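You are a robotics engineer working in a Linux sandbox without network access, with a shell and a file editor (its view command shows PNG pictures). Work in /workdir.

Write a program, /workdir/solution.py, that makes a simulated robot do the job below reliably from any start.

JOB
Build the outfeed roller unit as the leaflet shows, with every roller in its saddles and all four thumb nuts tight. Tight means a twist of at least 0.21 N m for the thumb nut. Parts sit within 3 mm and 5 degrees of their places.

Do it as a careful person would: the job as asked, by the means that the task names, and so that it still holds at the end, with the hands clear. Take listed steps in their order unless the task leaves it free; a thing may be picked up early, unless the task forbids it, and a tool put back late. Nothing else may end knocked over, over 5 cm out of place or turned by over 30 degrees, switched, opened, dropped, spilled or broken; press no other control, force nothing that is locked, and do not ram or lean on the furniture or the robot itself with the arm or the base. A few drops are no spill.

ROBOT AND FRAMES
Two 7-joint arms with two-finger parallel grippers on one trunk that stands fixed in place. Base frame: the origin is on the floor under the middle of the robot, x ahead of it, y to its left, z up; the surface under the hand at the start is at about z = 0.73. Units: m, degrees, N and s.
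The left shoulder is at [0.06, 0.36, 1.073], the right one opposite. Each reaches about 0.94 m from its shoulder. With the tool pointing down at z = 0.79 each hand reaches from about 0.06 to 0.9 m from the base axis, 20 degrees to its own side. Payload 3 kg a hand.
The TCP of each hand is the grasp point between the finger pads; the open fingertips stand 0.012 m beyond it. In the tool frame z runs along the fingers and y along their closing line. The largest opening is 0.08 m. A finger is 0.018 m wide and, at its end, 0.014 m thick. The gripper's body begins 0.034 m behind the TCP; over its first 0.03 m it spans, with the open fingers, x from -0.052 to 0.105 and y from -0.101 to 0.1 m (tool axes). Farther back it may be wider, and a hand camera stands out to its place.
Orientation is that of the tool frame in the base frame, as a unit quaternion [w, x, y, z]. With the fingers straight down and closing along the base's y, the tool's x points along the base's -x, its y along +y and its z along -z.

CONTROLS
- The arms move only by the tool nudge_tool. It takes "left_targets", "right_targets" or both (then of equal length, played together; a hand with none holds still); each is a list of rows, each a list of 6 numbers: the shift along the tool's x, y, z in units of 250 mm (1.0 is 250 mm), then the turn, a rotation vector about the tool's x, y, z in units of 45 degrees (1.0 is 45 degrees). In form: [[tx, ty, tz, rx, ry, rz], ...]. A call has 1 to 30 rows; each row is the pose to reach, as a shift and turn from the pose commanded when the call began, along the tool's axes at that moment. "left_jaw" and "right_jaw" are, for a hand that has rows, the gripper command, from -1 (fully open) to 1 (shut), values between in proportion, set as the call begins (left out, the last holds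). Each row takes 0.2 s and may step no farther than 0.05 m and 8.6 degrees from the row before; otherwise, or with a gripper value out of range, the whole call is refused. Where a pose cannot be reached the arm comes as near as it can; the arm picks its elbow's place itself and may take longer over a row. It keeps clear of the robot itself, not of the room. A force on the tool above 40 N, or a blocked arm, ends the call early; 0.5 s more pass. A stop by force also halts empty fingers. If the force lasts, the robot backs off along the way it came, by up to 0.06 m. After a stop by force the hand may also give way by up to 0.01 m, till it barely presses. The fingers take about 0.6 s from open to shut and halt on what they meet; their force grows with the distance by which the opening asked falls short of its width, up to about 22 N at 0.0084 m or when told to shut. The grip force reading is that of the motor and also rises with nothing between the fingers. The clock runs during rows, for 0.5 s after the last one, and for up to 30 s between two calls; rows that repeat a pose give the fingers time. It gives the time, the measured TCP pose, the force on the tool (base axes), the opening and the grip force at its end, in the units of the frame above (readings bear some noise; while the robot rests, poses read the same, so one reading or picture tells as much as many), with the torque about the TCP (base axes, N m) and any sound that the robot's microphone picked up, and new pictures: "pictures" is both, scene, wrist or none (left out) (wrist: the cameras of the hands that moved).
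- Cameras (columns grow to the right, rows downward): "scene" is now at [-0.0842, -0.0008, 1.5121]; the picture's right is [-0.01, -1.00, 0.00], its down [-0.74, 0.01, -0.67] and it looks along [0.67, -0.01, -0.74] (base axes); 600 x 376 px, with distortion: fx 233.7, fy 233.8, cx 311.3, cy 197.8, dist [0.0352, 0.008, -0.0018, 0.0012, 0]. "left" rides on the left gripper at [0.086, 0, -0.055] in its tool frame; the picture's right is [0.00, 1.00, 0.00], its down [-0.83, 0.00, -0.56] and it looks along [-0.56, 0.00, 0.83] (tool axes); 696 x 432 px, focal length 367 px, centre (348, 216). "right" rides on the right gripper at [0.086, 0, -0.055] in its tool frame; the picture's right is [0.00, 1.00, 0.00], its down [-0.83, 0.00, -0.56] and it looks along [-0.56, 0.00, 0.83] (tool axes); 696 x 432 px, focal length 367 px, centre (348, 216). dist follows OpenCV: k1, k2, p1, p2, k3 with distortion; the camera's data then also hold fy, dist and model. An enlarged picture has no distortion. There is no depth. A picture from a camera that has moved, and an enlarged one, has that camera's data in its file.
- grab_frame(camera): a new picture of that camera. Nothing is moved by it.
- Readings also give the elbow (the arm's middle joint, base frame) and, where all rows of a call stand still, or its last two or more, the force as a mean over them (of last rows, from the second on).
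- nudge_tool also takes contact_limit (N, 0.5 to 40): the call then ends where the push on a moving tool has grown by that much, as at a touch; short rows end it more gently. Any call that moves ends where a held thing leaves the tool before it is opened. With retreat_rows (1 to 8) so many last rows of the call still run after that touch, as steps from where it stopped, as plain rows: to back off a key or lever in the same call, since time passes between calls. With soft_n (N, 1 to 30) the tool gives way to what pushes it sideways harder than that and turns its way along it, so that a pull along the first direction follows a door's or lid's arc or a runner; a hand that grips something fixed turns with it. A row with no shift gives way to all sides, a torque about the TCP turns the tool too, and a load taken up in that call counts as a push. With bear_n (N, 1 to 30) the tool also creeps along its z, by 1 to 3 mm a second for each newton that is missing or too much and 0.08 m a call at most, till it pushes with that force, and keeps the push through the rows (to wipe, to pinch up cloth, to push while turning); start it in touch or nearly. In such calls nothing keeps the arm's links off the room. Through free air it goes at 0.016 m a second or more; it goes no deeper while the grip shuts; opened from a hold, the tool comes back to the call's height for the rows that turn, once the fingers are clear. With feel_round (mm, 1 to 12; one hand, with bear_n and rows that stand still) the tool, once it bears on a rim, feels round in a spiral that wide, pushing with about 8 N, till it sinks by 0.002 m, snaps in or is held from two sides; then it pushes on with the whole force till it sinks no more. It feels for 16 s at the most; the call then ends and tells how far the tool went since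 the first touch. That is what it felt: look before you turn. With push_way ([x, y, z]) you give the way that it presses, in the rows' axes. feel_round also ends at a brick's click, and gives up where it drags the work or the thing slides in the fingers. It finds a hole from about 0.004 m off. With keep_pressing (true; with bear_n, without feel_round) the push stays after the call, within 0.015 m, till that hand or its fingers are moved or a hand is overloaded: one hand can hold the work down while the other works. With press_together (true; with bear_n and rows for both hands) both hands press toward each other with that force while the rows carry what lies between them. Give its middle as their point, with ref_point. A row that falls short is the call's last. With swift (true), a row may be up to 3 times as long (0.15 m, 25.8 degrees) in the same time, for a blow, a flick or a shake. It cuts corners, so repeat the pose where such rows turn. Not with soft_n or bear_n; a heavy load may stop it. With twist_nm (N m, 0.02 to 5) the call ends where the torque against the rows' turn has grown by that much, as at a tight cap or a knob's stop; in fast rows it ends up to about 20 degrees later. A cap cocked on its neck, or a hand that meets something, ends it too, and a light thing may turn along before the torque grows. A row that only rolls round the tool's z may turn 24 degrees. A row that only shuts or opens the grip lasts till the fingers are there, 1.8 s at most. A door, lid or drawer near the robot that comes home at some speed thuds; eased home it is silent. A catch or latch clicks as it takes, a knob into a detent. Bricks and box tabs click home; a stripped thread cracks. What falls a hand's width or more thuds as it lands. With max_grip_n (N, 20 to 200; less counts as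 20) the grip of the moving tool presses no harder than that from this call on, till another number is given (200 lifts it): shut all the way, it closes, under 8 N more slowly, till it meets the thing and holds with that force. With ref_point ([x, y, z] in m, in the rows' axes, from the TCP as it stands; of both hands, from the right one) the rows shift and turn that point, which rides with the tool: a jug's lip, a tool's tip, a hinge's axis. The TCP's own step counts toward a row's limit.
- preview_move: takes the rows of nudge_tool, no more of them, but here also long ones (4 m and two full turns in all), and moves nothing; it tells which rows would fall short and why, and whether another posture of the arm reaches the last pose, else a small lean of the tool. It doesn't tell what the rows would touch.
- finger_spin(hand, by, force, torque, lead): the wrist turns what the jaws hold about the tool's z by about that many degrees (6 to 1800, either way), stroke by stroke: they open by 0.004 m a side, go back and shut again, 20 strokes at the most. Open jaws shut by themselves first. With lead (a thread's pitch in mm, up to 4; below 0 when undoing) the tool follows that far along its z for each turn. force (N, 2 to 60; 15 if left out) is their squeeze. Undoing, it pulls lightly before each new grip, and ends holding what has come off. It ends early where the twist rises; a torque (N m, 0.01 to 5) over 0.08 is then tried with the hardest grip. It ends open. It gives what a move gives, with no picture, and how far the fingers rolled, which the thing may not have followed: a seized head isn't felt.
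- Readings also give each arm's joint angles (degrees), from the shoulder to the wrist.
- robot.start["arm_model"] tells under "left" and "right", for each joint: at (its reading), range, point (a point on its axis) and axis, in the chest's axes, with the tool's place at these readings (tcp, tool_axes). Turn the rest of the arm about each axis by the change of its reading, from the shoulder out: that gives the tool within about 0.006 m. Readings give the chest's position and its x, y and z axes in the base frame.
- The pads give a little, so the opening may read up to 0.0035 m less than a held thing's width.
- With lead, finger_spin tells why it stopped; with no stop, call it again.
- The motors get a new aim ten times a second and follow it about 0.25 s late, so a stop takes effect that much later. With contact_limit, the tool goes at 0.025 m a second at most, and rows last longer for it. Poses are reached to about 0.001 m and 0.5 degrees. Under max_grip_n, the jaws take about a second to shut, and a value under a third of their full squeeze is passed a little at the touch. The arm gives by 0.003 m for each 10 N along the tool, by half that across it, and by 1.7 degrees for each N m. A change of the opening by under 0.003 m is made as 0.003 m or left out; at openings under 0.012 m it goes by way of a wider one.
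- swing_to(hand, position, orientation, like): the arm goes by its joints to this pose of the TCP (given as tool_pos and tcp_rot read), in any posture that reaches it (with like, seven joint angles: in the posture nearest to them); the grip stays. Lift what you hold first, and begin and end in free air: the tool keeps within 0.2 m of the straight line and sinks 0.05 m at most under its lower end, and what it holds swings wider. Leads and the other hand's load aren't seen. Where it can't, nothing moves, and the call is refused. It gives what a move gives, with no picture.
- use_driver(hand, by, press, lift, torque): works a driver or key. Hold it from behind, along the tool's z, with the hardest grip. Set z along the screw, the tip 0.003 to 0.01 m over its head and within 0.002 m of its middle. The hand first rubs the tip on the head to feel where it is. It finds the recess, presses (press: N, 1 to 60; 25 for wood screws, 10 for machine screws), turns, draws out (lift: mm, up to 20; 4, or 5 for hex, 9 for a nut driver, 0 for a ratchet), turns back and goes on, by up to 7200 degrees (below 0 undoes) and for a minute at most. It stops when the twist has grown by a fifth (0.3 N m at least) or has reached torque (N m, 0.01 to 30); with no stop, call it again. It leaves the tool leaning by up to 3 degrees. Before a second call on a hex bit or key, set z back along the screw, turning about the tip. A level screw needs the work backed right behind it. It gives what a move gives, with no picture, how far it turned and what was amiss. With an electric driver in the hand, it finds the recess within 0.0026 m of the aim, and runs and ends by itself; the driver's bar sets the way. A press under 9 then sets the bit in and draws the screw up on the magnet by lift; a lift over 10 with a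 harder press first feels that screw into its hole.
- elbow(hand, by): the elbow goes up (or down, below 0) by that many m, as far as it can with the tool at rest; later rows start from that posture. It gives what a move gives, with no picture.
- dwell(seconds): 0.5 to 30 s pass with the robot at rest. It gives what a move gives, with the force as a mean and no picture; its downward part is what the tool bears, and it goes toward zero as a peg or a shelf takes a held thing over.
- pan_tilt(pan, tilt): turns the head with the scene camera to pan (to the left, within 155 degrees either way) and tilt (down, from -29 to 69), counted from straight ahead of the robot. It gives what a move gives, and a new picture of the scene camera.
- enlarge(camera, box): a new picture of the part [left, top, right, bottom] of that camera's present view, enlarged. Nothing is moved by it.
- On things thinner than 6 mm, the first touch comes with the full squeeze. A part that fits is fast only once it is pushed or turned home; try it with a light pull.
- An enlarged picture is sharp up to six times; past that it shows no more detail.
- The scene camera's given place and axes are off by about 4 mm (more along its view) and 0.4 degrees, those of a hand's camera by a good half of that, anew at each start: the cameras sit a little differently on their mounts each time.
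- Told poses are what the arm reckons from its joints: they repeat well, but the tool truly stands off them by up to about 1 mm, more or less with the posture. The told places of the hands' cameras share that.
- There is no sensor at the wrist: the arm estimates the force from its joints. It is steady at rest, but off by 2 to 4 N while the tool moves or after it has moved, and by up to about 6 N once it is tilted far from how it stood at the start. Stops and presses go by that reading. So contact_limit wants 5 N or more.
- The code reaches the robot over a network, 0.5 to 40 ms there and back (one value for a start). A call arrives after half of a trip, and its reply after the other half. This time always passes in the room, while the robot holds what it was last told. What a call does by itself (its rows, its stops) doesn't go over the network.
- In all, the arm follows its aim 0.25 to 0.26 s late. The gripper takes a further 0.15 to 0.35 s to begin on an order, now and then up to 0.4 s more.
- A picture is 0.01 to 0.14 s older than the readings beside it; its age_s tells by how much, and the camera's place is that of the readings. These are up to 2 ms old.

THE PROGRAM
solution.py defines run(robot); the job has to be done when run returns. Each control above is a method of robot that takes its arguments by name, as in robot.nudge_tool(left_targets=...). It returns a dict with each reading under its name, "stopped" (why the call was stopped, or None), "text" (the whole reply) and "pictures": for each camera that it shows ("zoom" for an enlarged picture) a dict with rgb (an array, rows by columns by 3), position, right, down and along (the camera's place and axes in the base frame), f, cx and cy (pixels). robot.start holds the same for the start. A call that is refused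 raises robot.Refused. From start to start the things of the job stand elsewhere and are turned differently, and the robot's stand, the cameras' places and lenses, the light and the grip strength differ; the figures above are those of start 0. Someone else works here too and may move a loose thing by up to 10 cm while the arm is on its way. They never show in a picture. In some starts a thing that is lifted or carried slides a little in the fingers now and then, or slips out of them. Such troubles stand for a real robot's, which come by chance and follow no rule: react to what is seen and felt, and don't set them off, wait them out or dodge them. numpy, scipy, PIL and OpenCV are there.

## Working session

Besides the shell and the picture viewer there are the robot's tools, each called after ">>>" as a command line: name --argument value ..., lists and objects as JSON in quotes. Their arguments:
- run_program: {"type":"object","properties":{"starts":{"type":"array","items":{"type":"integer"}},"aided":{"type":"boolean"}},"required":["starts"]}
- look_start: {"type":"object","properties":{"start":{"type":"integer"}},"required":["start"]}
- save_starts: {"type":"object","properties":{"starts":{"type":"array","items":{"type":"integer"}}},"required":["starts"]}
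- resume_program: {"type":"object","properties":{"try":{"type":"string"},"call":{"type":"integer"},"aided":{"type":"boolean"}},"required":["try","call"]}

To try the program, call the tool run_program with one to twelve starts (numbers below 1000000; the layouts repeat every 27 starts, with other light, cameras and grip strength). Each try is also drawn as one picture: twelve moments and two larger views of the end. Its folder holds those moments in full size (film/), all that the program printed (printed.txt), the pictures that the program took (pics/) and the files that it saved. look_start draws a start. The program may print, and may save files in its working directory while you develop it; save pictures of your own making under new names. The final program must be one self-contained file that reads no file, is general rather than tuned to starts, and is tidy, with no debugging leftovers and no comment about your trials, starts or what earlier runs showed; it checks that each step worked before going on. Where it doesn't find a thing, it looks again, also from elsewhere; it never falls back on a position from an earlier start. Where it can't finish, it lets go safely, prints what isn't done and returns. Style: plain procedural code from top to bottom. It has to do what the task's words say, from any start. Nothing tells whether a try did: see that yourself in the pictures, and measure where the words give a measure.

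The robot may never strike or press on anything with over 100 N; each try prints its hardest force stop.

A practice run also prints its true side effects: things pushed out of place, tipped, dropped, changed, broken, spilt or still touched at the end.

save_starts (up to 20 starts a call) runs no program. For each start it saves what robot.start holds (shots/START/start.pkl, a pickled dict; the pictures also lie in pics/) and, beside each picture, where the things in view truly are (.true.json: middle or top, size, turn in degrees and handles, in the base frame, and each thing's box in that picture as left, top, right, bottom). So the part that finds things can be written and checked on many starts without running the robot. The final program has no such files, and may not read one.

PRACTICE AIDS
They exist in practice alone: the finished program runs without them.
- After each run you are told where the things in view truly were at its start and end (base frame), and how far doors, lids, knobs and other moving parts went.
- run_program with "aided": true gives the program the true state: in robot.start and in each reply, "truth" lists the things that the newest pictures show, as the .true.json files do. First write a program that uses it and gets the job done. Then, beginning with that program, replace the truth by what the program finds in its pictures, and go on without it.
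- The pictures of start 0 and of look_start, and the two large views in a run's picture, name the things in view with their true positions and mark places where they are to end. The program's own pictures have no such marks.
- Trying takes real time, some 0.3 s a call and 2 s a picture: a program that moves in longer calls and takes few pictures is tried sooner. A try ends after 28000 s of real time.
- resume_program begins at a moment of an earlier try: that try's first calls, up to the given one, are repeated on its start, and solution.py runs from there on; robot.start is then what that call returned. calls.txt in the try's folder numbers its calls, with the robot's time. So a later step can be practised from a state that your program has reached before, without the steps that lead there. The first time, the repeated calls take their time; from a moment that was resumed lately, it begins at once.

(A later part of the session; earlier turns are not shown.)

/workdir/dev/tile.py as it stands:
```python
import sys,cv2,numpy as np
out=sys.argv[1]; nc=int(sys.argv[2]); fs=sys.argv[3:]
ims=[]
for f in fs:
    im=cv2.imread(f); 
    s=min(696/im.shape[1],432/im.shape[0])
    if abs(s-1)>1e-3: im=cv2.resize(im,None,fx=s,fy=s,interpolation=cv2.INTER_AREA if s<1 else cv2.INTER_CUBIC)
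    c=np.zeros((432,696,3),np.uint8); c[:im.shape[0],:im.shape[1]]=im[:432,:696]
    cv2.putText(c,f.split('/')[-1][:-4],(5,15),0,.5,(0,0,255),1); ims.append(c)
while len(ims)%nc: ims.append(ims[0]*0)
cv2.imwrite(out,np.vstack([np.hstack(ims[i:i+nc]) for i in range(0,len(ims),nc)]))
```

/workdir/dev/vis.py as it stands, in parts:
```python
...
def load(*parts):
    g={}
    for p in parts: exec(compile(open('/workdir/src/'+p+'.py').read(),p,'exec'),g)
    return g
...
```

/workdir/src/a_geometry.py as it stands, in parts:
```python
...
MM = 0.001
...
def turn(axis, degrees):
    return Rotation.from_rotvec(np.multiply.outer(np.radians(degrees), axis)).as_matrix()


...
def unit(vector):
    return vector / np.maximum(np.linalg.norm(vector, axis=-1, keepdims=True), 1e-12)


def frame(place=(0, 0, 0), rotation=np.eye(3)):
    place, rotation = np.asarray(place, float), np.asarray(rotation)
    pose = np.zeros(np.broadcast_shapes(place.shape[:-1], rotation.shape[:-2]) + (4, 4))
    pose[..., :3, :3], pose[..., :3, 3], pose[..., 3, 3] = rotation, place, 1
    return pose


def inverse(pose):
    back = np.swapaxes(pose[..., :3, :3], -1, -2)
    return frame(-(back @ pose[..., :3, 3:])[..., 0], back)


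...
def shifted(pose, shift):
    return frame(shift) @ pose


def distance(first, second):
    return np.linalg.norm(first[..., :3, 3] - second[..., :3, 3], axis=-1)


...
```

View /workdir/runs/007_start0/film.png

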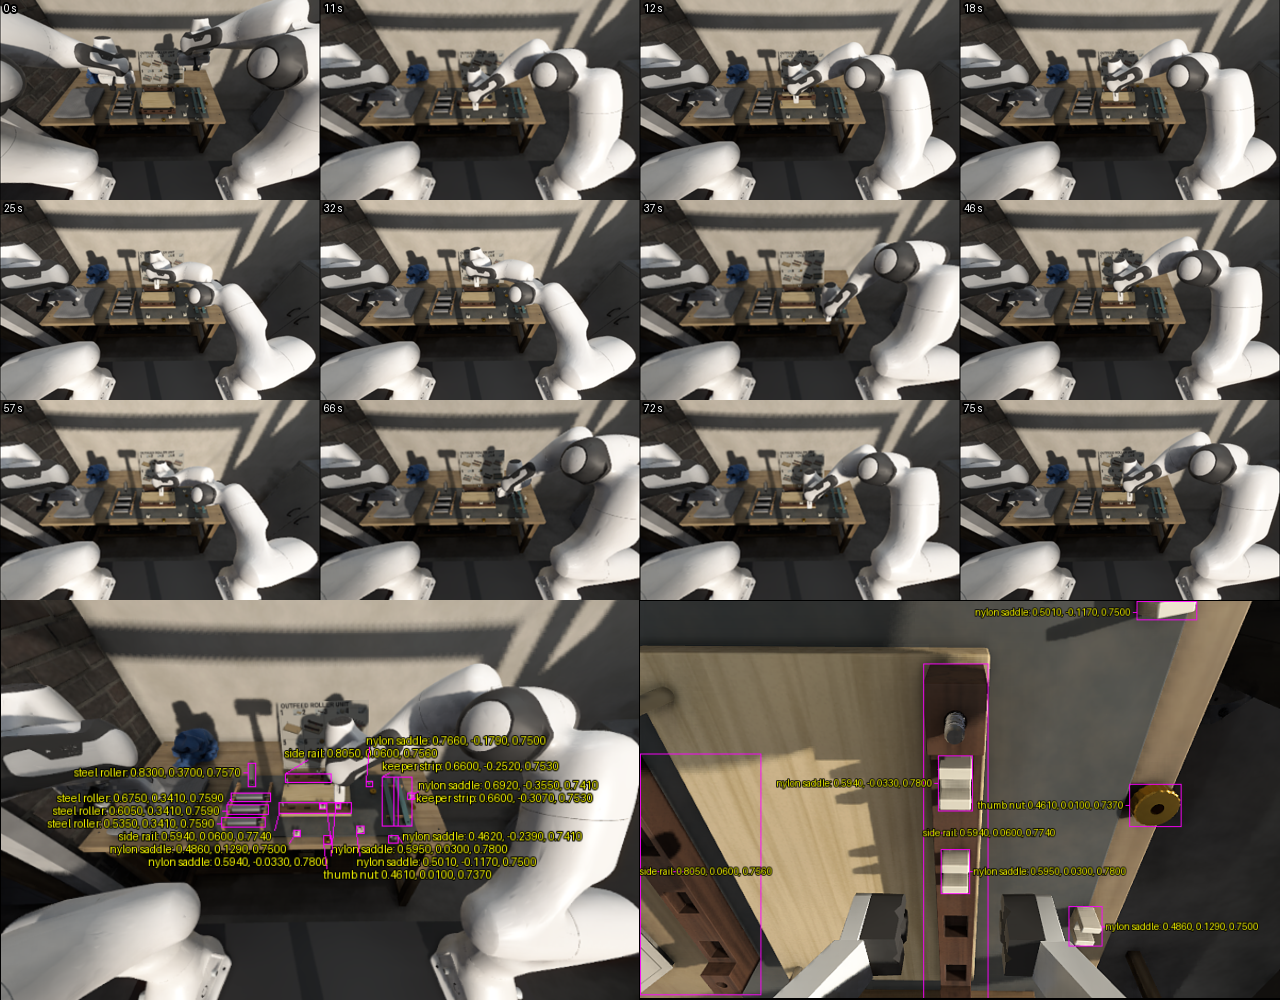

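```bash
cd /workdir; python3 - <<'EOF'
import pickle,numpy as np
s=pickle.load(open('shots/0/start.pkl','rb'))
print(s.keys())
print(s['arm_model']['right'])
EOF
grep -il preview dev/* runs/*/calls.txt; grep -h -A6 -i "preview" runs/00[2-5]*/printed.txt | head -30
```

```text
dict_keys(['stopped', 'text', 't', 'left_tool_pos', 'left_tcp_rot', 'left_contact_force', 'left_moment', 'left_grip_width', 'left_finger_force', 'left_joint angles', 'left_elbow', 'right_tool_pos', 'right_tcp_rot', 'right_contact_force', 'right_moment', 'right_grip_width', 'right_finger_force', 'right_joint angles', 'right_elbow', 'chest position', 'chest axes', 'head pan, tilt', 'pictures', 'arm_model'])
{'at': [12.23, 13.14, 4.92, 103.95, -1.25, 63.0, 17.58], 'range': [[-164.0, 164.0], [-99.0, 99.0], [-164.0, 164.0], [6.0, 174.0], [-164.0, 164.0], [-33.0, 179.0], [-209.0, 119.0]], 'point': [[0.06, -0.36, 0.0], [0.06, -0.36, 0.0], [0.1302, -0.3448, 0.3077], [0.207, -0.3209, 0.289], [0.5693, -0.2079, 0.1879], [0.5693, -0.2079, 0.1879], [0.6531, -0.1813, 0.0808]], 'axis': [[0.0, 0.0, 1.0], [-0.2118, 0.9773, 0.0], [0.2223, 0.0482, 0.9738], [-0.2927, 0.956, 0.0195], [0.849, 0.2692, -0.4547], [-0.3023, 0.9532, 0.0001], [-0.0008, -0.0002, -1.0]], 'slides': [False, False, False, False, False, False, False], 'tcp': [0.653, -0.1813, -0.0192], 'tool_axes': [[-1.0, -0.0002, 0.0008], [-0.0002, 1.0, -0.0002], [-0.0008, -0.0002, -1.0]]}
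```

```bash
cd /workdir; python3 dev/tile.py v/a.png 3 runs/007_start0/pics/{005,009,010,027,031,032}_right.png
```

```text
(no output)
```

View /workdir/v/a.png

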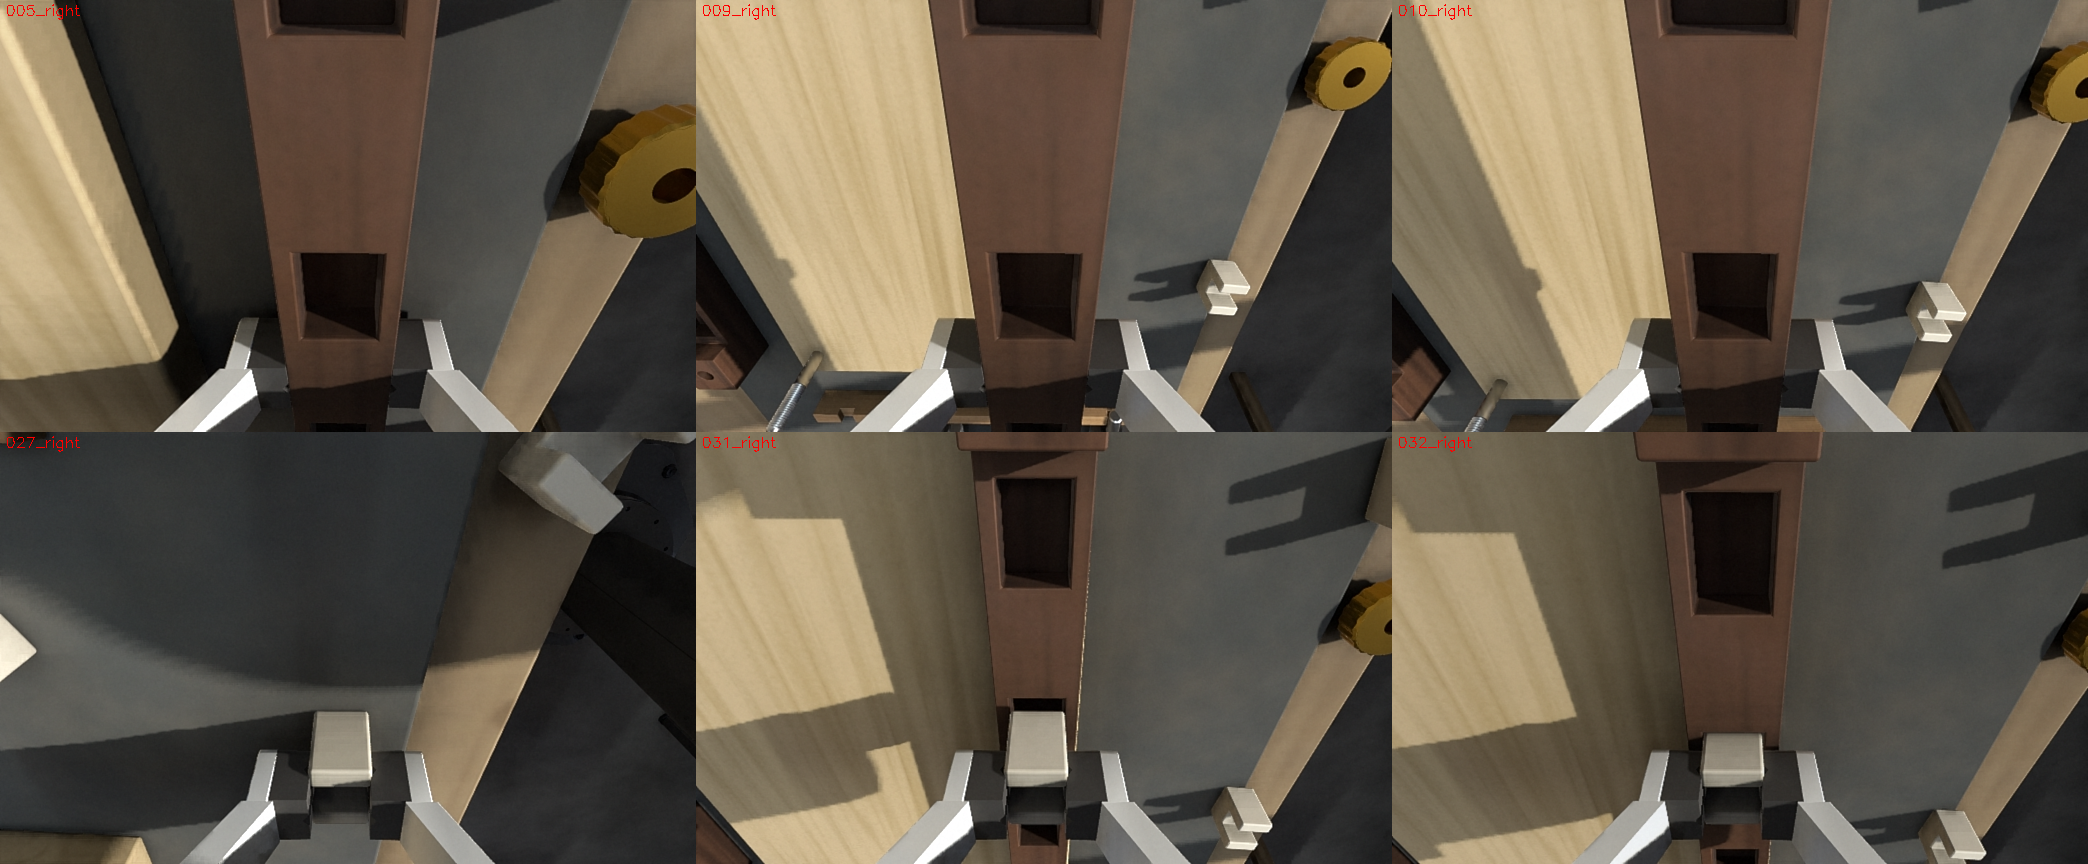

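```bash
cd /workdir; cat > src/f_motion.py <<'EOF'


# ---------------------------------------------------------------- moving the arms

HANDS = ("left", "right")
SIDE = {"left": 1, "right": -1}
DOWN = np.diag([-1.0, 1.0, -1.0])
FULL_OPENING = 0.08


def note(job, reply):
    job.readings.update(reply)
    return reply


def tool_pose(job, hand):
    w, x, y, z = job.readings[hand + "_tcp_rot"]
    return frame(job.readings[hand + "_tool_pos"], Rotation.from_quat([x, y, z, w]).as_matrix())


def opening(job, hand):
    return job.readings[hand + "_grip_width"]


def coordinates(job, hand, poses):
    """Poses as place, lean (a rotation vector) and yaw, the yaw counted within the wrist's range of roll."""
    fingers = poses[..., :3, 2]
    lean = unit(np.cross(-Z, fingers)) * np.arccos(np.clip(-fingers[..., 2:], -1, 1))
    level = Rotation.from_rotvec(-lean).as_matrix() @ poses[..., :3, :3]
    middle = middle_yaw(job, hand, poses)
    yaw = middle + (np.degrees(np.arctan2(-level[..., 1, 0], -level[..., 0, 0])) - middle + 180) % 360 - 180
    return np.concatenate([poses[..., :3, 3], lean, yaw[..., None]], axis=-1)


def middle_yaw(job, hand, poses):
    out = poses[..., :3, 3] - WRIST_BACK * poses[..., :3, 2] - job.shoulders[hand]
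    return np.degrees(np.arctan2(out[..., 1], out[..., 0])) - 45 * SIDE[hand]


WRIST_BACK = 0.207


def between(job, hand, start, end, step=0.045, swing=8.0):
    """The poses that lead from one pose to another in steps of at most that many metres and degrees."""
    first, last = coordinates(job, hand, start), coordinates(job, hand, end)
    change = last - first
    count = int(max(np.linalg.norm(change[:3]) / step, (np.degrees(np.linalg.norm(change[3:6])) + abs(change[6])) / swing)) + 1
    steps = first + np.outer(np.arange(1, count + 1) / count, change)
    return list(frame(steps[:, :3], Rotation.from_rotvec(steps[:, 3:6]).as_matrix() @ turn(Z, steps[:, 6]) @ DOWN))


def rows_to(job, hand, poses):
    relative = inverse(job.aim[hand]) @ np.array(poses)
    return np.c_[relative[:, :3, 3] / 0.25, Rotation.from_matrix(relative[:, :3, :3]).as_rotvec(degrees=True) / 45].tolist()


def follow_aim(job, hand, aim=None):
    """Keeps track of the commanded pose, from which rows count. Tells whether the tool is there."""
    pose = tool_pose(job, hand)
    aim = pose if aim is None else aim
    swing = Rotation.from_matrix(pose[:3, :3] @ aim[:3, :3].T)
    there = distance(aim, pose) < 2.5 * MM and swing.magnitude() < np.radians(1.5)
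    share = 0.2 if there else 1.0
    job.aim[hand] = frame(aim[:3, 3] + share * (pose[:3, 3] - aim[:3, 3]), (swing ** share).as_matrix() @ aim[:3, :3])
    return there


def move(job, hand, *goals, width=None, step=0.045, **options):
    """Takes the tool through the goals. Tells whether it got to the last one without a stop."""
    poses = []
    for start, end in zip((job.aim[hand],) + goals, goals):
        poses += between(job, hand, start, end, step)
    if width is not None:
        options[hand + "_jaw"] = float(np.clip(1 - 2 * width / FULL_OPENING, -1, 1))
    for first in range(0, len(poses), 30):
        part = poses[first:first + 30]
        reply = note(job, job.robot.nudge_tool(**{hand + "_targets": rows_to(job, hand, part)}, **options))
        if not follow_aim(job, hand, None if reply["stopped"] else part[-1]) or reply["stopped"]:
            return False
    return True


def set_jaws(job, hand, width, **options):
    move(job, hand, job.aim[hand], width=width, **options)
    return opening(job, hand)
EOF
cat > dev/exp2.py <<'EOF'

def tr(r,name):
    for t in r.get('truth',[]) or []:
        if name in t['name']: print('   ',t['name'],t['centre'],t['yaw'],t.get('tilt'))
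def P(p,yaw=0,pitch=0,roll=0): return frame(p,turn(Z,yaw)@DOWN@turn(X,roll)@turn(Y,pitch))
def go(job,h,*g,**kw):
    ok=move(job,h,*g,**kw); m=tool_pose(job,h); r=job.readings
    print(h,ok,r['t'],'err',np.round((m-g[-1])[:3,3]*1e3,1),np.round(Rotation.from_matrix(m[:3,:3]@g[-1][:3,:3].T).as_rotvec(degrees=True),2),'w',r[h+'_grip_width'],'F',r[h+'_contact_force'],r[h+'_joint angles'],(r['stopped'] or '')[:60])
def prev(job,h,*goals):
    r=job.robot.preview_move(**{h+'_targets':rows_to(job,h,goals)}); print({k:v for k,v in r.items()})
def pnp(job,h,a,b,w0,w1,entry,name,off=(0,0,0),z=.87):
    up=lambda p:shifted(p,(0,0,z-p[2,3]))
    go(job,h,up(a),width=w0); go(job,h,shifted(a,(0,0,.02)),pictures='wrist'); go(job,h,a,contact_limit=8)
    print('grip',set_jaws(job,h,0,pictures='wrist'))
    b=shifted(b,off)
    go(job,h,up(a),pictures='wrist'); go(job,h,up(b),shifted(b,(0,0,entry+.004)),pictures='wrist')
    go(job,h,shifted(b,(0,0,-.004)),contact_limit=6,pictures='both'); tr(job.readings,name)
    if w1:
        set_jaws(job,h,w1); go(job,h,up(b),pictures='both'); tr(job.readings,name)
def run(robot):
    job=Record(robot=robot,readings=dict(robot.start),aim={},shoulders={h:np.array([.06,.36*SIDE[h],1.073]) for h in HANDS})
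    for h in HANDS: follow_aim(job,h)
    xb,yb=.668,.06
    park=lambda h:go(job,h,P((.35,.5*SIDE[h],1.05)))
    park('left'); h='right'
    prev(job,h,P((.805,yb,.86),90),P((.805,yb,.755),90)); prev(job,h,P((.531,yb,.86),90),P((.531,yb,.755),90));prev(job,h,P((.531,yb,.86),90),P((.531,yb,.755),180),P((.531,yb,.755),270))
    pnp(job,h,P((.531,yb,.755),90),P((xb-.074,yb,.773),90),.05,.04,.052,'rail',(.001,.001,0))
    park('right'); h='left'
    pnp(job,h,P((.805,yb,.755),-90,0,-8),P((xb+.074,yb,.773),-90),.05,.04,.052,'rail',(0,0,0))
    park('left'); h='right'
    pnp(job,h,P((.502,-.153,.761),95),P((xb-.074,yb-.031,.791),90),.04,.026,.01,'saddle',(.0015,0,0))
    pnp(job,h,P((.599,-.181,.761),25),P((xb+.074,yb-.031,.791),90),.04,.026,.01,'saddle',(0,.0015,0))
    park('right'); h='left'
    pnp(job,h,P((.535,.341,.759),-90),P((xb,yb-.031,.785),0),.052,.043,.011,'roller',(0.001,0.001,0))
    park('left'); h='right'
    pnp(job,h,P((.66,-.252,.761),0),P((xb-.074,yb,.803),90),.036,.03,.018,'keeper',(0,0,0))
    pnp(job,h,P((.461,.01,.746),90),P((xb-.074,yb-.128,.8235),90),.05,0,.004,'nut',(0,0,0))
    for i in range(3):
        r=note(job,robot.finger_spin(hand=h,by=1800,force=15,torque=.3,lead=1.25)); print(r['text']); print([k for k in r]); follow_aim(job,h)
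        r=robot.grab_frame(camera=h); tr(r,'nut')
    go(job,h,shifted(job.aim[h],(0,0,.05)),pictures='both'); tr(job.readings,'nut')
    print(' '*3000)
EOF
cat src/a_geometry.py src/f_motion.py dev/exp2.py > solution.py
```

```text
(no output)
```

>>> run_program --starts '[0]' --aided true

```text
start 0: the program ran to its end; ended at 278 s after 76 calls; force stops 0; side effects: none; picture: runs/008_start0/film.png
truly, at the start (base frame, m): side rail middle [0.531, 0.06, 0.756], turned -90.0 degrees; keeper strip middle [0.66, -0.252, 0.753], turned 0.0 degrees; side rail middle [0.805, 0.06, 0.756], turned -90.0 degrees; keeper strip middle [0.66, -0.307, 0.753], turned 0.0 degrees; nylon saddle middle [0.462, -0.239, 0.741], turned 62.0 degrees; nylon saddle middle [0.502, -0.153, 0.75], turned -85.0 degrees; nylon saddle middle [0.486, 0.129, 0.75], turned 84.0 degrees; nylon saddle middle [0.692, -0.355, 0.741], turned -169.0 degrees; nylon saddle middle [0.482, -0.04, 0.75], turned 102.0 degrees; nylon saddle middle [0.854, 0.052, 0.741], turned 93.0 degrees; nylon saddle middle [0.766, -0.179, 0.75], turned 81.0 degrees; nylon saddle middle [0.599, -0.181, 0.75], turned 25.0 degrees; steel roller middle [0.535, 0.341, 0.759], turned 0.0 degrees; steel roller middle [0.605, 0.341, 0.759], turned 0.0 degrees; steel roller middle [0.675, 0.341, 0.759], turned 0.0 degrees; steel roller middle [0.83, 0.37, 0.757], turned -77.0 degrees
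truly, at the end (base frame, m): side rail middle [0.595, 0.059, 0.774], turned -90.0 degrees; keeper strip middle [0.595, 0.06, 0.795], turned 90.0 degrees; side rail middle [0.743, 0.06, 0.774], turned -90.0 degrees; keeper strip middle [0.66, -0.307, 0.753], turned 0.0 degrees; nylon saddle middle [0.462, -0.239, 0.741], turned 62.0 degrees; nylon saddle middle [0.595, 0.028, 0.78], turned -90.0 degrees; nylon saddle middle [0.486, 0.129, 0.75], turned 84.0 degrees; nylon saddle middle [0.692, -0.355, 0.741], turned -169.0 degrees; nylon saddle middle [0.482, -0.04, 0.75], turned 102.0 degrees; nylon saddle middle [0.857, 0.051, 0.741], turned 93.0 degrees; nylon saddle middle [0.766, -0.179, 0.75], turned 81.0 degrees; nylon saddle middle [0.743, 0.03, 0.78], turned 90.0 degrees; steel roller middle [0.67, 0.029, 0.785], turned 90.0 degrees; steel roller middle [0.605, 0.341, 0.759], turned 0.0 degrees; steel roller middle [0.675, 0.341, 0.759], turned 0.0 degrees; steel roller middle [0.83, 0.37, 0.757], turned -77.0 degrees
```

```bash
cd /workdir; grep -v "^left_\|^chest\|^head\|nylon saddle \[0.[468]\|^right_[je]\|^  *$" runs/008_start0/printed.txt | cut -c1-600 | awk '{ if ($0 ~ /^(left|right) (True|False)/) {sub(/\] \[[-0-9., ]*\]/,"]")} print}' | head -170
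```

```text
left True 2.0 err [-1.2  0.   0. ] w 0.08 F [-0.8, -0.3, 0.4] [-11.1, -42.1, -14.4, 158.9, -10.5, 62.5, -17.0] 
{'stopped': None, 'text': 'right hand would fall short: row 1, 2 (row 1: the arm is stretched; short by 0.067 m and 17.0 degrees; no clear posture reaches the last pose from here)', 'right hand would fall short': 'row 1, 2 (row 1: the arm is stretched; short by 0.067 m and 17.0 degrees; no clear posture reaches the last pose from here)', 'truth': [{'name': 'side rail', 'centre': [0.531, 0.06, 0.756], 'size': [0.288, 0.026, 0.034], 'yaw': -90.0, 'tilt': 0, 'foot_top_z': [0.739, 0.773]}, {'name': 'keeper strip', 'centre': [0.66, -0.252, 0.753], 'size': [0.288, 0.022, 0.008], 'yaw': 0.0, 'tilt': 
{'stopped': None, 'text': 'every row is in reach', 'every row is in reach': '', 'truth': [{'name': 'side rail', 'centre': [0.531, 0.06, 0.756], 'size': [0.288, 0.026, 0.034], 'yaw': -90.0, 'tilt': 0, 'foot_top_z': [0.739, 0.773]}, {'name': 'keeper strip', 'centre': [0.66, -0.252, 0.753], 'size': [0.288, 0.022, 0.008], 'yaw': 0.0, 'tilt': 0, 'foot_top_z': [0.749, 0.757]}, {'name': 'side rail', 'centre': [0.805, 0.06, 0.756], 'size': [0.288, 0.026, 0.034], 'yaw': -90.0, 'tilt': 0, 'foot_top_z': [0.739, 0.773]}, {'name': 'keeper strip', 'centre': [0.66, -0.307, 0.753], 'size': [0.288, 0.022, 0.00
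{'stopped': None, 'text': 'every row is in reach', 'every row is in reach': '', 'truth': [{'name': 'side rail', 'centre': [0.531, 0.06, 0.756], 'size': [0.288, 0.026, 0.034], 'yaw': -90.0, 'tilt': 0, 'foot_top_z': [0.739, 0.773]}, {'name': 'keeper strip', 'centre': [0.66, -0.252, 0.753], 'size': [0.288, 0.022, 0.008], 'yaw': 0.0, 'tilt': 0, 'foot_top_z': [0.749, 0.757]}, {'name': 'side rail', 'centre': [0.805, 0.06, 0.756], 'size': [0.288, 0.026, 0.034], 'yaw': -90.0, 'tilt': 0, 'foot_top_z': [0.739, 0.773]}, {'name': 'keeper strip', 'centre': [0.66, -0.307, 0.753], 'size': [0.288, 0.022, 0.00
right True 4.9 err [ 0.3 -0.1  0.1] w 0.0499 F [-0.9, -0.9, -1.3] [22.1, 31.1, 20.9, 108.8, -16.0, 42.9, -38.0] 
right True 6.0 err [-0.2  0.3  1. ] w 0.0499 F [-1.4, -2.2, 0.4] [25.0, 41.8, 17.0, 106.7, -20.4, 34.3, -35.0] 
right True 7.4 err [-0.6 -0.2  0.4] w 0.0499 F [-2.6, -1.5, -1.2] [25.6, 44.3, 16.1, 105.9, -21.2, 32.6, -34.4] 
grip 0.0259
right True 10.5 err [ 0.6 -0.4  0.2] w 0.0259 F [-2.6, -0.7, -2.4] [21.6, 31.2, 21.4, 108.6, -15.8, 43.2, -38.1] 
right True 11.8 err [ 0.2 -0.1  0.2] w 0.0259 F [-1.1, -0.5, -1.3] [21.9, 42.7, 18.6, 95.2, -17.7, 45.1, -41.3] 
right False 12.9 err [-0.2 -0.5 53.3] w 0.0259 F [-2.6, -0.9, -0.5] [22.0, 43.4, 18.5, 95.1, -17.9, 44.6, -41.2] stopped in row 1 (right hand): the force on the tool changed
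    side rail [0.595, 0.061, 0.824] -90.0 0
    side rail [0.805, 0.06, 0.756] -90.0 0
right True 14.8 err [0.3 0.1 0. ] w 0.0398 F [-2.5, -3.1, -2.6] [21.0, 38.7, 20.0, 95.5, -16.4, 48.8, -42.5] 
    side rail [0.594, 0.06, 0.774] -90.0 0
    side rail [0.805, 0.06, 0.756] -90.0 0
right True 18.5 err [ 1.1 -0.3 -0.4] w 0.0398 F [-0.9, 0.2, -1.5] [-19.9, -40.5, -5.6, 158.8, -4.1, 61.5, -22.6] 
left True 22.0 err [ 0.7 -0.1  1.2] w 0.0499 F [-0.1, -0.1, 1.1] [19.6, 58.3, 5.0, 59.3, -8.8, 55.5, -63.5] 
left True 23.1 err [0.8 0.4 0.2] w 0.0499 F [-1.4, -0.4, 1.3] [19.9, 68.5, 4.5, 55.2, -9.6, 49.2, -62.8] 
left False 24.5 err [1.1 0.1 3.3] w 0.0501 F [-1.2, 0.5, 6.3] [20.0, 70.7, 4.3, 53.8, -9.8, 47.9, -62.6] 
grip 0.0259
left False 27.4 err [ 0.2  1.  -3.1] w 0.0259 F [-0.1, -0.9, -0.8] [18.9, 58.6, 5.8, 59.4, -9.2, 55.3, -63.8] 
left True 29.3 err [ 0.7 -0.9  0.9] w 0.0259 F [-0.3, -0.2, -1.6] [18.2, 52.7, 7.7, 74.3, -7.6, 53.4, -62.4] 
left False 32.4 err [-0.1 -1.1  4.8] w 0.0258 F [-1.0, -0.2, -0.4] [18.5, 58.6, 7.4, 72.4, -8.2, 49.3, -62.1] stopped in row 2 (left hand): the force on the tool changed 
    side rail [0.594, 0.06, 0.774] -90.0 0
    side rail [0.742, 0.059, 0.774] -90.0 1
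left True 35.5 err [-0.2  0.4 -0.9] w 0.0398 F [-0.4, 0.4, -0.6] [17.5, 49.0, 8.6, 74.9, -7.5, 56.8, -62.6] 
    side rail [0.594, 0.06, 0.774] -90.0 0
    side rail [0.742, 0.06, 0.774] -90.0 0
left True 38.9 err [1.1 0.5 0.7] w 0.0398 F [-1.3, 0.4, 0.2] [-14.2, -41.2, -11.1, 158.6, -8.1, 62.3, -18.9] 
right True 41.9 err [-1.4  0.7 -1.3] w 0.0398 F [-3.1, -2.9, -1.0] [16.0, 10.5, 8.9, 140.0, -3.5, 29.9, -67.6] 
right True 42.8 err [-1.6  0.  -1. ] w 0.0398 F [-2.4, -3.0, 0.0] [17.6, 24.3, 6.2, 138.0, -8.6, 18.3, -63.9] 
right True 44.1 err [-0.9  0.5 -1. ] w 0.0398 F [-1.8, -2.5, 0.5] [18.3, 27.6, 5.3, 137.0, -9.5, 16.0, -63.1] 
grip 0.0158
right True 46.7 err [-1.2 -0.2 -0.4] w 0.0158 F [-2.1, -0.9, -1.3] [14.2, 10.4, 10.5, 140.1, -4.1, 29.8, -67.2] 
right True 48.7 err [-0.7  0.2  0.8] w 0.0158 F [-1.8, -2.4, -0.4] [27.0, 41.0, 9.8, 100.6, -10.6, 39.1, -47.4] 
right False 49.9 err [-0.9 -0.1 11.8] w 0.0158 F [-2.5, -2.3, 1.8] [27.0, 41.8, 9.8, 100.3, -10.8, 38.7, -47.2] stopped in row 1 (right hand): the force on the tool changed
    nylon saddle [0.595, 0.029, 0.789] -90.0 0
    nylon saddle [0.766, -0.179, 0.75] 81.0 0
    nylon saddle [0.599, -0.181, 0.75] 25.0 0
right True 51.9 err [-0.1  0.  -0.8] w 0.0258 F [-2.3, 0.8, -1.3] [25.5, 34.4, 11.6, 101.2, -9.0, 45.4, -48.4] 
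    nylon saddle [0.594, 0.029, 0.78] -90.0 0
    nylon saddle [0.766, -0.179, 0.75] 81.0 0
    nylon saddle [0.599, -0.181, 0.75] 25.0 0
right True 54.5 err [ 0.4 -0.4 -0.2] w 0.0398 F [-2.1, -0.4, -0.3] [20.0, 20.6, -1.7, 123.6, 1.6, 35.8, -7.9] 
right True 55.6 err [ 0.3  0.  -1.1] w 0.0398 F [-2.1, -4.4, -1.2] [19.7, 32.2, -1.2, 121.9, 1.8, 26.1, -8.0] 
right True 56.9 err [0.3 0.  0. ] w 0.0398 F [-2.8, -1.7, -0.9] [19.6, 34.9, -1.1, 121.0, 1.9, 24.1, -8.0] 
grip 0.0157
right True 59.1 err [-0.3 -0.2 -0.7] w 0.0157 F [-2.1, -2.0, -0.6] [19.7, 20.6, -1.3, 123.6, 1.1, 35.9, -7.4] 
right True 61.9 err [0.4 0.5 0.6] w 0.0157 F [-1.3, 0.0, -1.4] [24.9, 66.5, 9.3, 52.6, -9.7, 61.6, -56.4] 
right False 63.0 err [ 0.9  0.1 12.4] w 0.0157 F [-1.9, -1.2, 0.5] [24.9, 67.4, 9.3, 51.9, -9.9, 61.4, -56.9] stopped in row 1 (right hand): the force on the tool changed
    nylon saddle [0.594, 0.029, 0.78] -90.0 0
    nylon saddle [0.766, -0.179, 0.75] 81.0 0
    nylon saddle [0.743, 0.03, 0.789] 90.0 0
right True 65.1 err [-0.6 -0.4  0.3] w 0.0258 F [-1.1, -3.2, -2.2] [24.4, 59.8, 10.0, 55.1, -9.5, 65.8, -56.9] 
    nylon saddle [0.594, 0.029, 0.78] -90.0 0
    nylon saddle [0.766, -0.179, 0.75] 81.0 0
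    nylon saddle [0.742, 0.03, 0.78] 90.0 0
right True 69.0 err [-2.   0.2 -1.2] w 0.0258 F [-1.0, -0.6, -1.2] [-13.8, -41.7, -11.7, 159.2, -8.7, 62.2, -18.5] 
left True 71.9 err [-0.6 -0.6 -0.3] w 0.0518 F [-1.0, -0.3, -1.0] [13.0, 8.9, -10.3, 142.2, 3.0, 29.3, -89.8] 
left True 73.2 err [-0.8  0.1 -0.2] w 0.0518 F [-0.8, -0.2, -0.2] [9.9, 23.3, -6.2, 140.5, 8.0, 16.5, -93.7] 
left True 74.5 err [-0.1  0.3 -0.1] w 0.0518 F [-0.1, -0.2, 0.0] [8.9, 26.7, -5.1, 139.4, 8.6, 14.1, -94.2] 
grip 0.035
left True 77.6 err [-0.6  0.3 -0.2] w 0.035 F [-0.2, 0.3, -3.2] [11.4, 8.8, -8.8, 142.4, 2.4, 29.1, -89.6] 
left True 81.0 err [ 0.1 -0.2  0.3] w 0.035 F [-1.6, 1.2, -2.7] [39.1, 46.8, -12.4, 91.2, 13.3, 43.5, 20.6] 
left False 82.5 err [ 0.1 -0.1  3.5] w 0.035 F [-1.0, -0.6, -2.6] [40.0, 48.7, -13.4, 90.5, 15.1, 42.7, 19.8] stopped in row 1 (left hand): the force on the tool changed 
    steel roller [0.669, 0.03, 0.785] 90.0 0
    steel roller [0.605, 0.341, 0.759] 0.0 0
    steel roller [0.675, 0.341, 0.759] 0.0 0
left True 84.6 err [-0.7  0.9 -0.5] w 0.043 F [-0.3, -0.8, -0.3] [41.0, 39.6, -14.9, 92.6, 12.6, 49.6, 21.2] 
    steel roller [0.669, 0.03, 0.785] 90.0 0
    steel roller [0.605, 0.341, 0.759] 0.0 0
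    steel roller [0.675, 0.341, 0.759] 0.0 0
left True 88.0 err [-0.4  0.3 -0.9] w 0.043 F [-1.3, 0.1, -1.2] [11.2, -48.9, -34.8, 157.8, -27.5, 67.8, -2.2] 
right True 90.6 err [-1.5  0.3 -0.6] w 0.0357 F [-3.5, -1.9, 0.0] [6.2, 26.2, 4.2, 114.3, -3.0, 39.9, 12.2] 
right True 91.6 err [-1.4  0.5 -0.4] w 0.0357 F [-1.2, -0.9, -0.7] [6.8, 36.8, 3.4, 112.8, -4.0, 30.6, 12.8] 
right True 93.0 err [-1.1  0.   0.1] w 0.0357 F [-0.9, -1.8, 0.6] [6.9, 39.4, 3.1, 112.0, -4.1, 28.8, 12.9] 
grip 0.0218
right True 95.2 err [-0.2  0.3 -1.1] w 0.0218 F [-3.1, -2.8, -2.2] [6.2, 26.3, 4.1, 114.2, -2.9, 39.7, 12.1] 
right True 98.5 err [0.2 0.5 0.1] w 0.0218 F [-2.1, -0.8, -3.4] [19.1, 43.6, 21.8, 95.5, -21.0, 44.8, -39.2] 
right False 100.3 err [-0.5  0.2  4.2] w 0.0218 F [-0.6, -1.5, 3.7] [19.9, 46.0, 20.9, 94.8, -22.0, 43.5, -39.0] stopped in row 1 (right hand): the force on the tool changed
    keeper strip [0.594, 0.061, 0.795] 90.0 0
    keeper strip [0.66, -0.307, 0.753] 0.0 0
right True 102.3 err [ 0.1 -0.6 -0.1] w 0.0298 F [0.8, -2.5, -1.1] [18.1, 39.0, 23.2, 96.1, -19.4, 48.8, -40.4] 
    keeper strip [0.594, 0.061, 0.795] 90.0 0
    keeper strip [0.66, -0.307, 0.753] 0.0 0
right True 103.8 err [0.3 0.  0. ] w 0.0498 F [-1.4, -1.3, -2.5] [14.5, 20.0, 27.6, 128.0, -16.3, 35.0, -36.0] 
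right True 104.9 err [ 0.8  0.8 -0.4] w 0.0498 F [-0.3, -2.8, 1.3] [20.9, 34.3, 19.2, 124.7, -26.4, 24.8, -28.8] 
right False 106.5 err [0.  0.7 4.9] w 0.0498 F [-1.8, -2.2, 0.6] [22.0, 36.3, 17.8, 124.1, -27.6, 23.3, -27.8] stopped in row 1 (right hand): the force on the tool changed
grip 0.0282
right True 109.2 err [ 0.5 -0.7 -0.3] w 0.028 F [-2.0, -0.7, -3.3] [13.7, 20.2, 28.3, 127.9, -16.1, 35.4, -36.2] 
right True 110.8 err [ 0.5 -0.9  0.2] w 0.028 F [-1.6, -2.6, 0.6] [7.1, 32.7, 21.7, 113.7, -19.0, 37.0, -48.8] 
right False 111.8 err [-0.5 -0.8  9.2] w 0.0275 F [-0.5, -2.9, 1.3] [7.2, 32.9, 21.6, 113.8, -19.2, 36.7, -48.7] stopped in row 1 (right hand): the force on the tool changed
t: 173.6
right_tool_pos: [0.5941, -0.0683, 0.8247]
right_tcp_rot: [0.005, 0.77, 0.638, -0.003]
right_contact_force: [-2.4, -1.4, 1.0]
right_mean force: [-2.54, -1.17, 0.48]
right_moment: [0.16, -0.46, -0.03]
right_grip_width: 0.0426
right_finger_force: 0.0
fingers rolled: 1090.0
strokes: 7
['stopped', 'text', 't', 'left_tool_pos', 'left_tcp_rot', 'left_contact_force', 'left_mean force', 'left_moment', 'left_grip_width', 'left_finger_force', 'left_joint angles', 'left_elbow', 'right_tool_pos', 'right_tcp_rot', 'right_contact_force', 'right_mean force', 'right_moment', 'right_grip_width', 'right_finger_force', 'right_joint angles', 'right_elbow', 'chest position', 'chest axes', 'head pan, tilt', 'fingers rolled', 'strokes', 'truth', 'pictures']
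t: 233.7
right_tool_pos: [0.5945, -0.0688, 0.8219]
right_tcp_rot: [0.0, 0.775, 0.632, -0.007]
right_contact_force: [-1.9, -0.5, 0.1]
right_mean force: [-2.5, -0.55, -0.16]
right_moment: [0.05, -0.24, 0.04]
right_grip_width: 0.0426
right_finger_force: 0.1
fingers rolled: 900.0
strokes: 6
['stopped', 'text', 't', 'left_tool_pos', 'left_tcp_rot', 'left_contact_force', 'left_mean force', 'left_moment', 'left_grip_width', 'left_finger_force', 'left_joint angles', 'left_elbow', 'right_tool_pos', 'right_tcp_rot', 'right_contact_force', 'right_mean force', 'right_moment', 'right_grip_width', 'right_finger_force', 'right_joint angles', 'right_elbow', 'chest position', 'chest axes', 'head pan, tilt', 'fingers rolled', 'strokes', 'truth', 'pictures']
t: 277.5
right_tool_pos: [0.595, -0.0681, 0.8216]
right_tcp_rot: [-0.003, -0.569, 0.822, -0.005]
right_contact_force: [-1.3, -0.9, -0.8]
right_mean force: [-1.31, -0.89, -0.88]
right_moment: [0.11, -0.28, -0.1]
right_grip_width: 0.0427
right_finger_force: 0.1
fingers rolled: 244.0
strokes: 5
stopped: the twist at the wrist rose to the torque asked for
['stopped', 'text', 't', 'left_tool_pos', 'left_tcp_rot', 'left_contact_force', 'left_mean force', 'left_moment', 'left_grip_width', 'left_finger_force', 'left_joint angles', 'left_elbow', 'right_tool_pos', 'right_tcp_rot', 'right_contact_force', 'right_mean force', 'right_moment', 'right_grip_width', 'right_finger_force', 'right_joint angles', 'right_elbow', 'chest position', 'chest axes', 'head pan, tilt', 'fingers rolled', 'strokes', 'truth', 'pictures']
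right True 278.4 err [-0.1 -0.5 -0.6] w 0.0427 F [-2.9, -0.8, -0.8] [13.5, 27.0, 15.7, 114.0, -11.8, 40.8, -32.7] 
```

View /workdir/runs/008_start0/film.png

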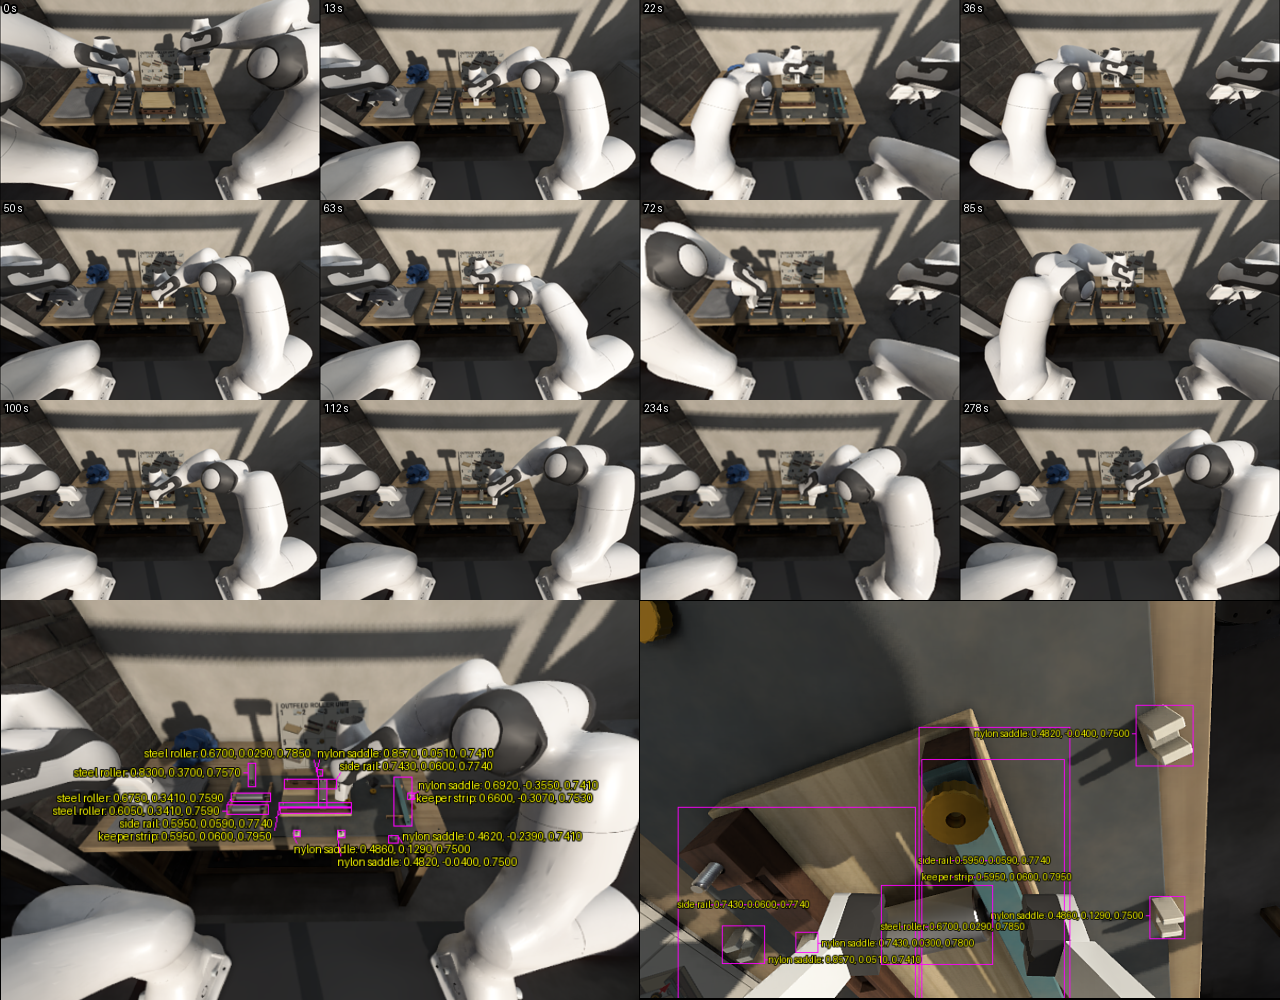

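```bash
cd /workdir; ls runs/008_start0/pics/*_left.png runs/008_start0/pics/*_right.png | xargs -n1 basename | tr '\n' ' '; grep -n "" runs/008_start0/calls.txt | sed -n 40,80p | cut -c1-110
```

```text
000_left.png 000_right.png 006_right.png 009_right.png 010_right.png 011_right.png 013_right.png 015_right.png 019_left.png 021_left.png 022_left.png 024_left.png 025_left.png 027_left.png 031_right.png 033_right.png 034_right.png 035_right.png 037_right.png 039_right.png 041_right.png 043_right.png 045_right.png 046_right.png 047_right.png 049_right.png 053_left.png 055_left.png 056_left.png 058_left.png 059_left.png 061_left.png 065_right.png 067_right.png 068_right.png 069_right.png 071_right.png 073_right.png 075_right.png 077_right.png 079_right.png 080_right.png 081_right.png 084_right.png 087_right.png 090_right.png 091_right.png 40:40 63.0 s nudge_tool
41:41 64.2 s nudge_tool
42:42 65.1 s nudge_tool
43:43 69.0 s nudge_tool
44:44 71.9 s nudge_tool
45:45 73.2 s nudge_tool
46:46 74.5 s nudge_tool
47:47 76.4 s nudge_tool
48:48 77.6 s nudge_tool
49:49 81.0 s nudge_tool
50:50 82.5 s nudge_tool
51:51 83.6 s nudge_tool
52:52 84.6 s nudge_tool
53:53 88.0 s nudge_tool
54:54 90.6 s nudge_tool
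55:55 91.6 s nudge_tool
56:56 93.0 s nudge_tool
57:57 94.1 s nudge_tool
58:58 95.2 s nudge_tool
59:59 98.5 s nudge_tool
60:60 100.3 s nudge_tool
61:61 101.4 s nudge_tool
62:62 102.3 s nudge_tool
63:63 103.8 s nudge_tool
64:64 104.9 s nudge_tool
65:65 106.5 s nudge_tool
66:66 108.1 s nudge_tool
67:67 109.2 s nudge_tool
68:68 110.8 s nudge_tool
69:69 111.8 s nudge_tool
70:70 173.6 s finger_spin
71:71 173.6 s grab_frame
72:72 233.7 s finger_spin
73:73 233.7 s grab_frame
74:74 277.5 s finger_spin
75:75 277.5 s grab_frame
76:76 278.4 s nudge_tool
```

```bash
cd /workdir; python3 dev/tile.py v/a.png 3 runs/008_start0/pics/{053_left,056_left,061_left,065_right,069_right,073_right,079_right,081_right,090_right}.png
```

```text
(no output)
```

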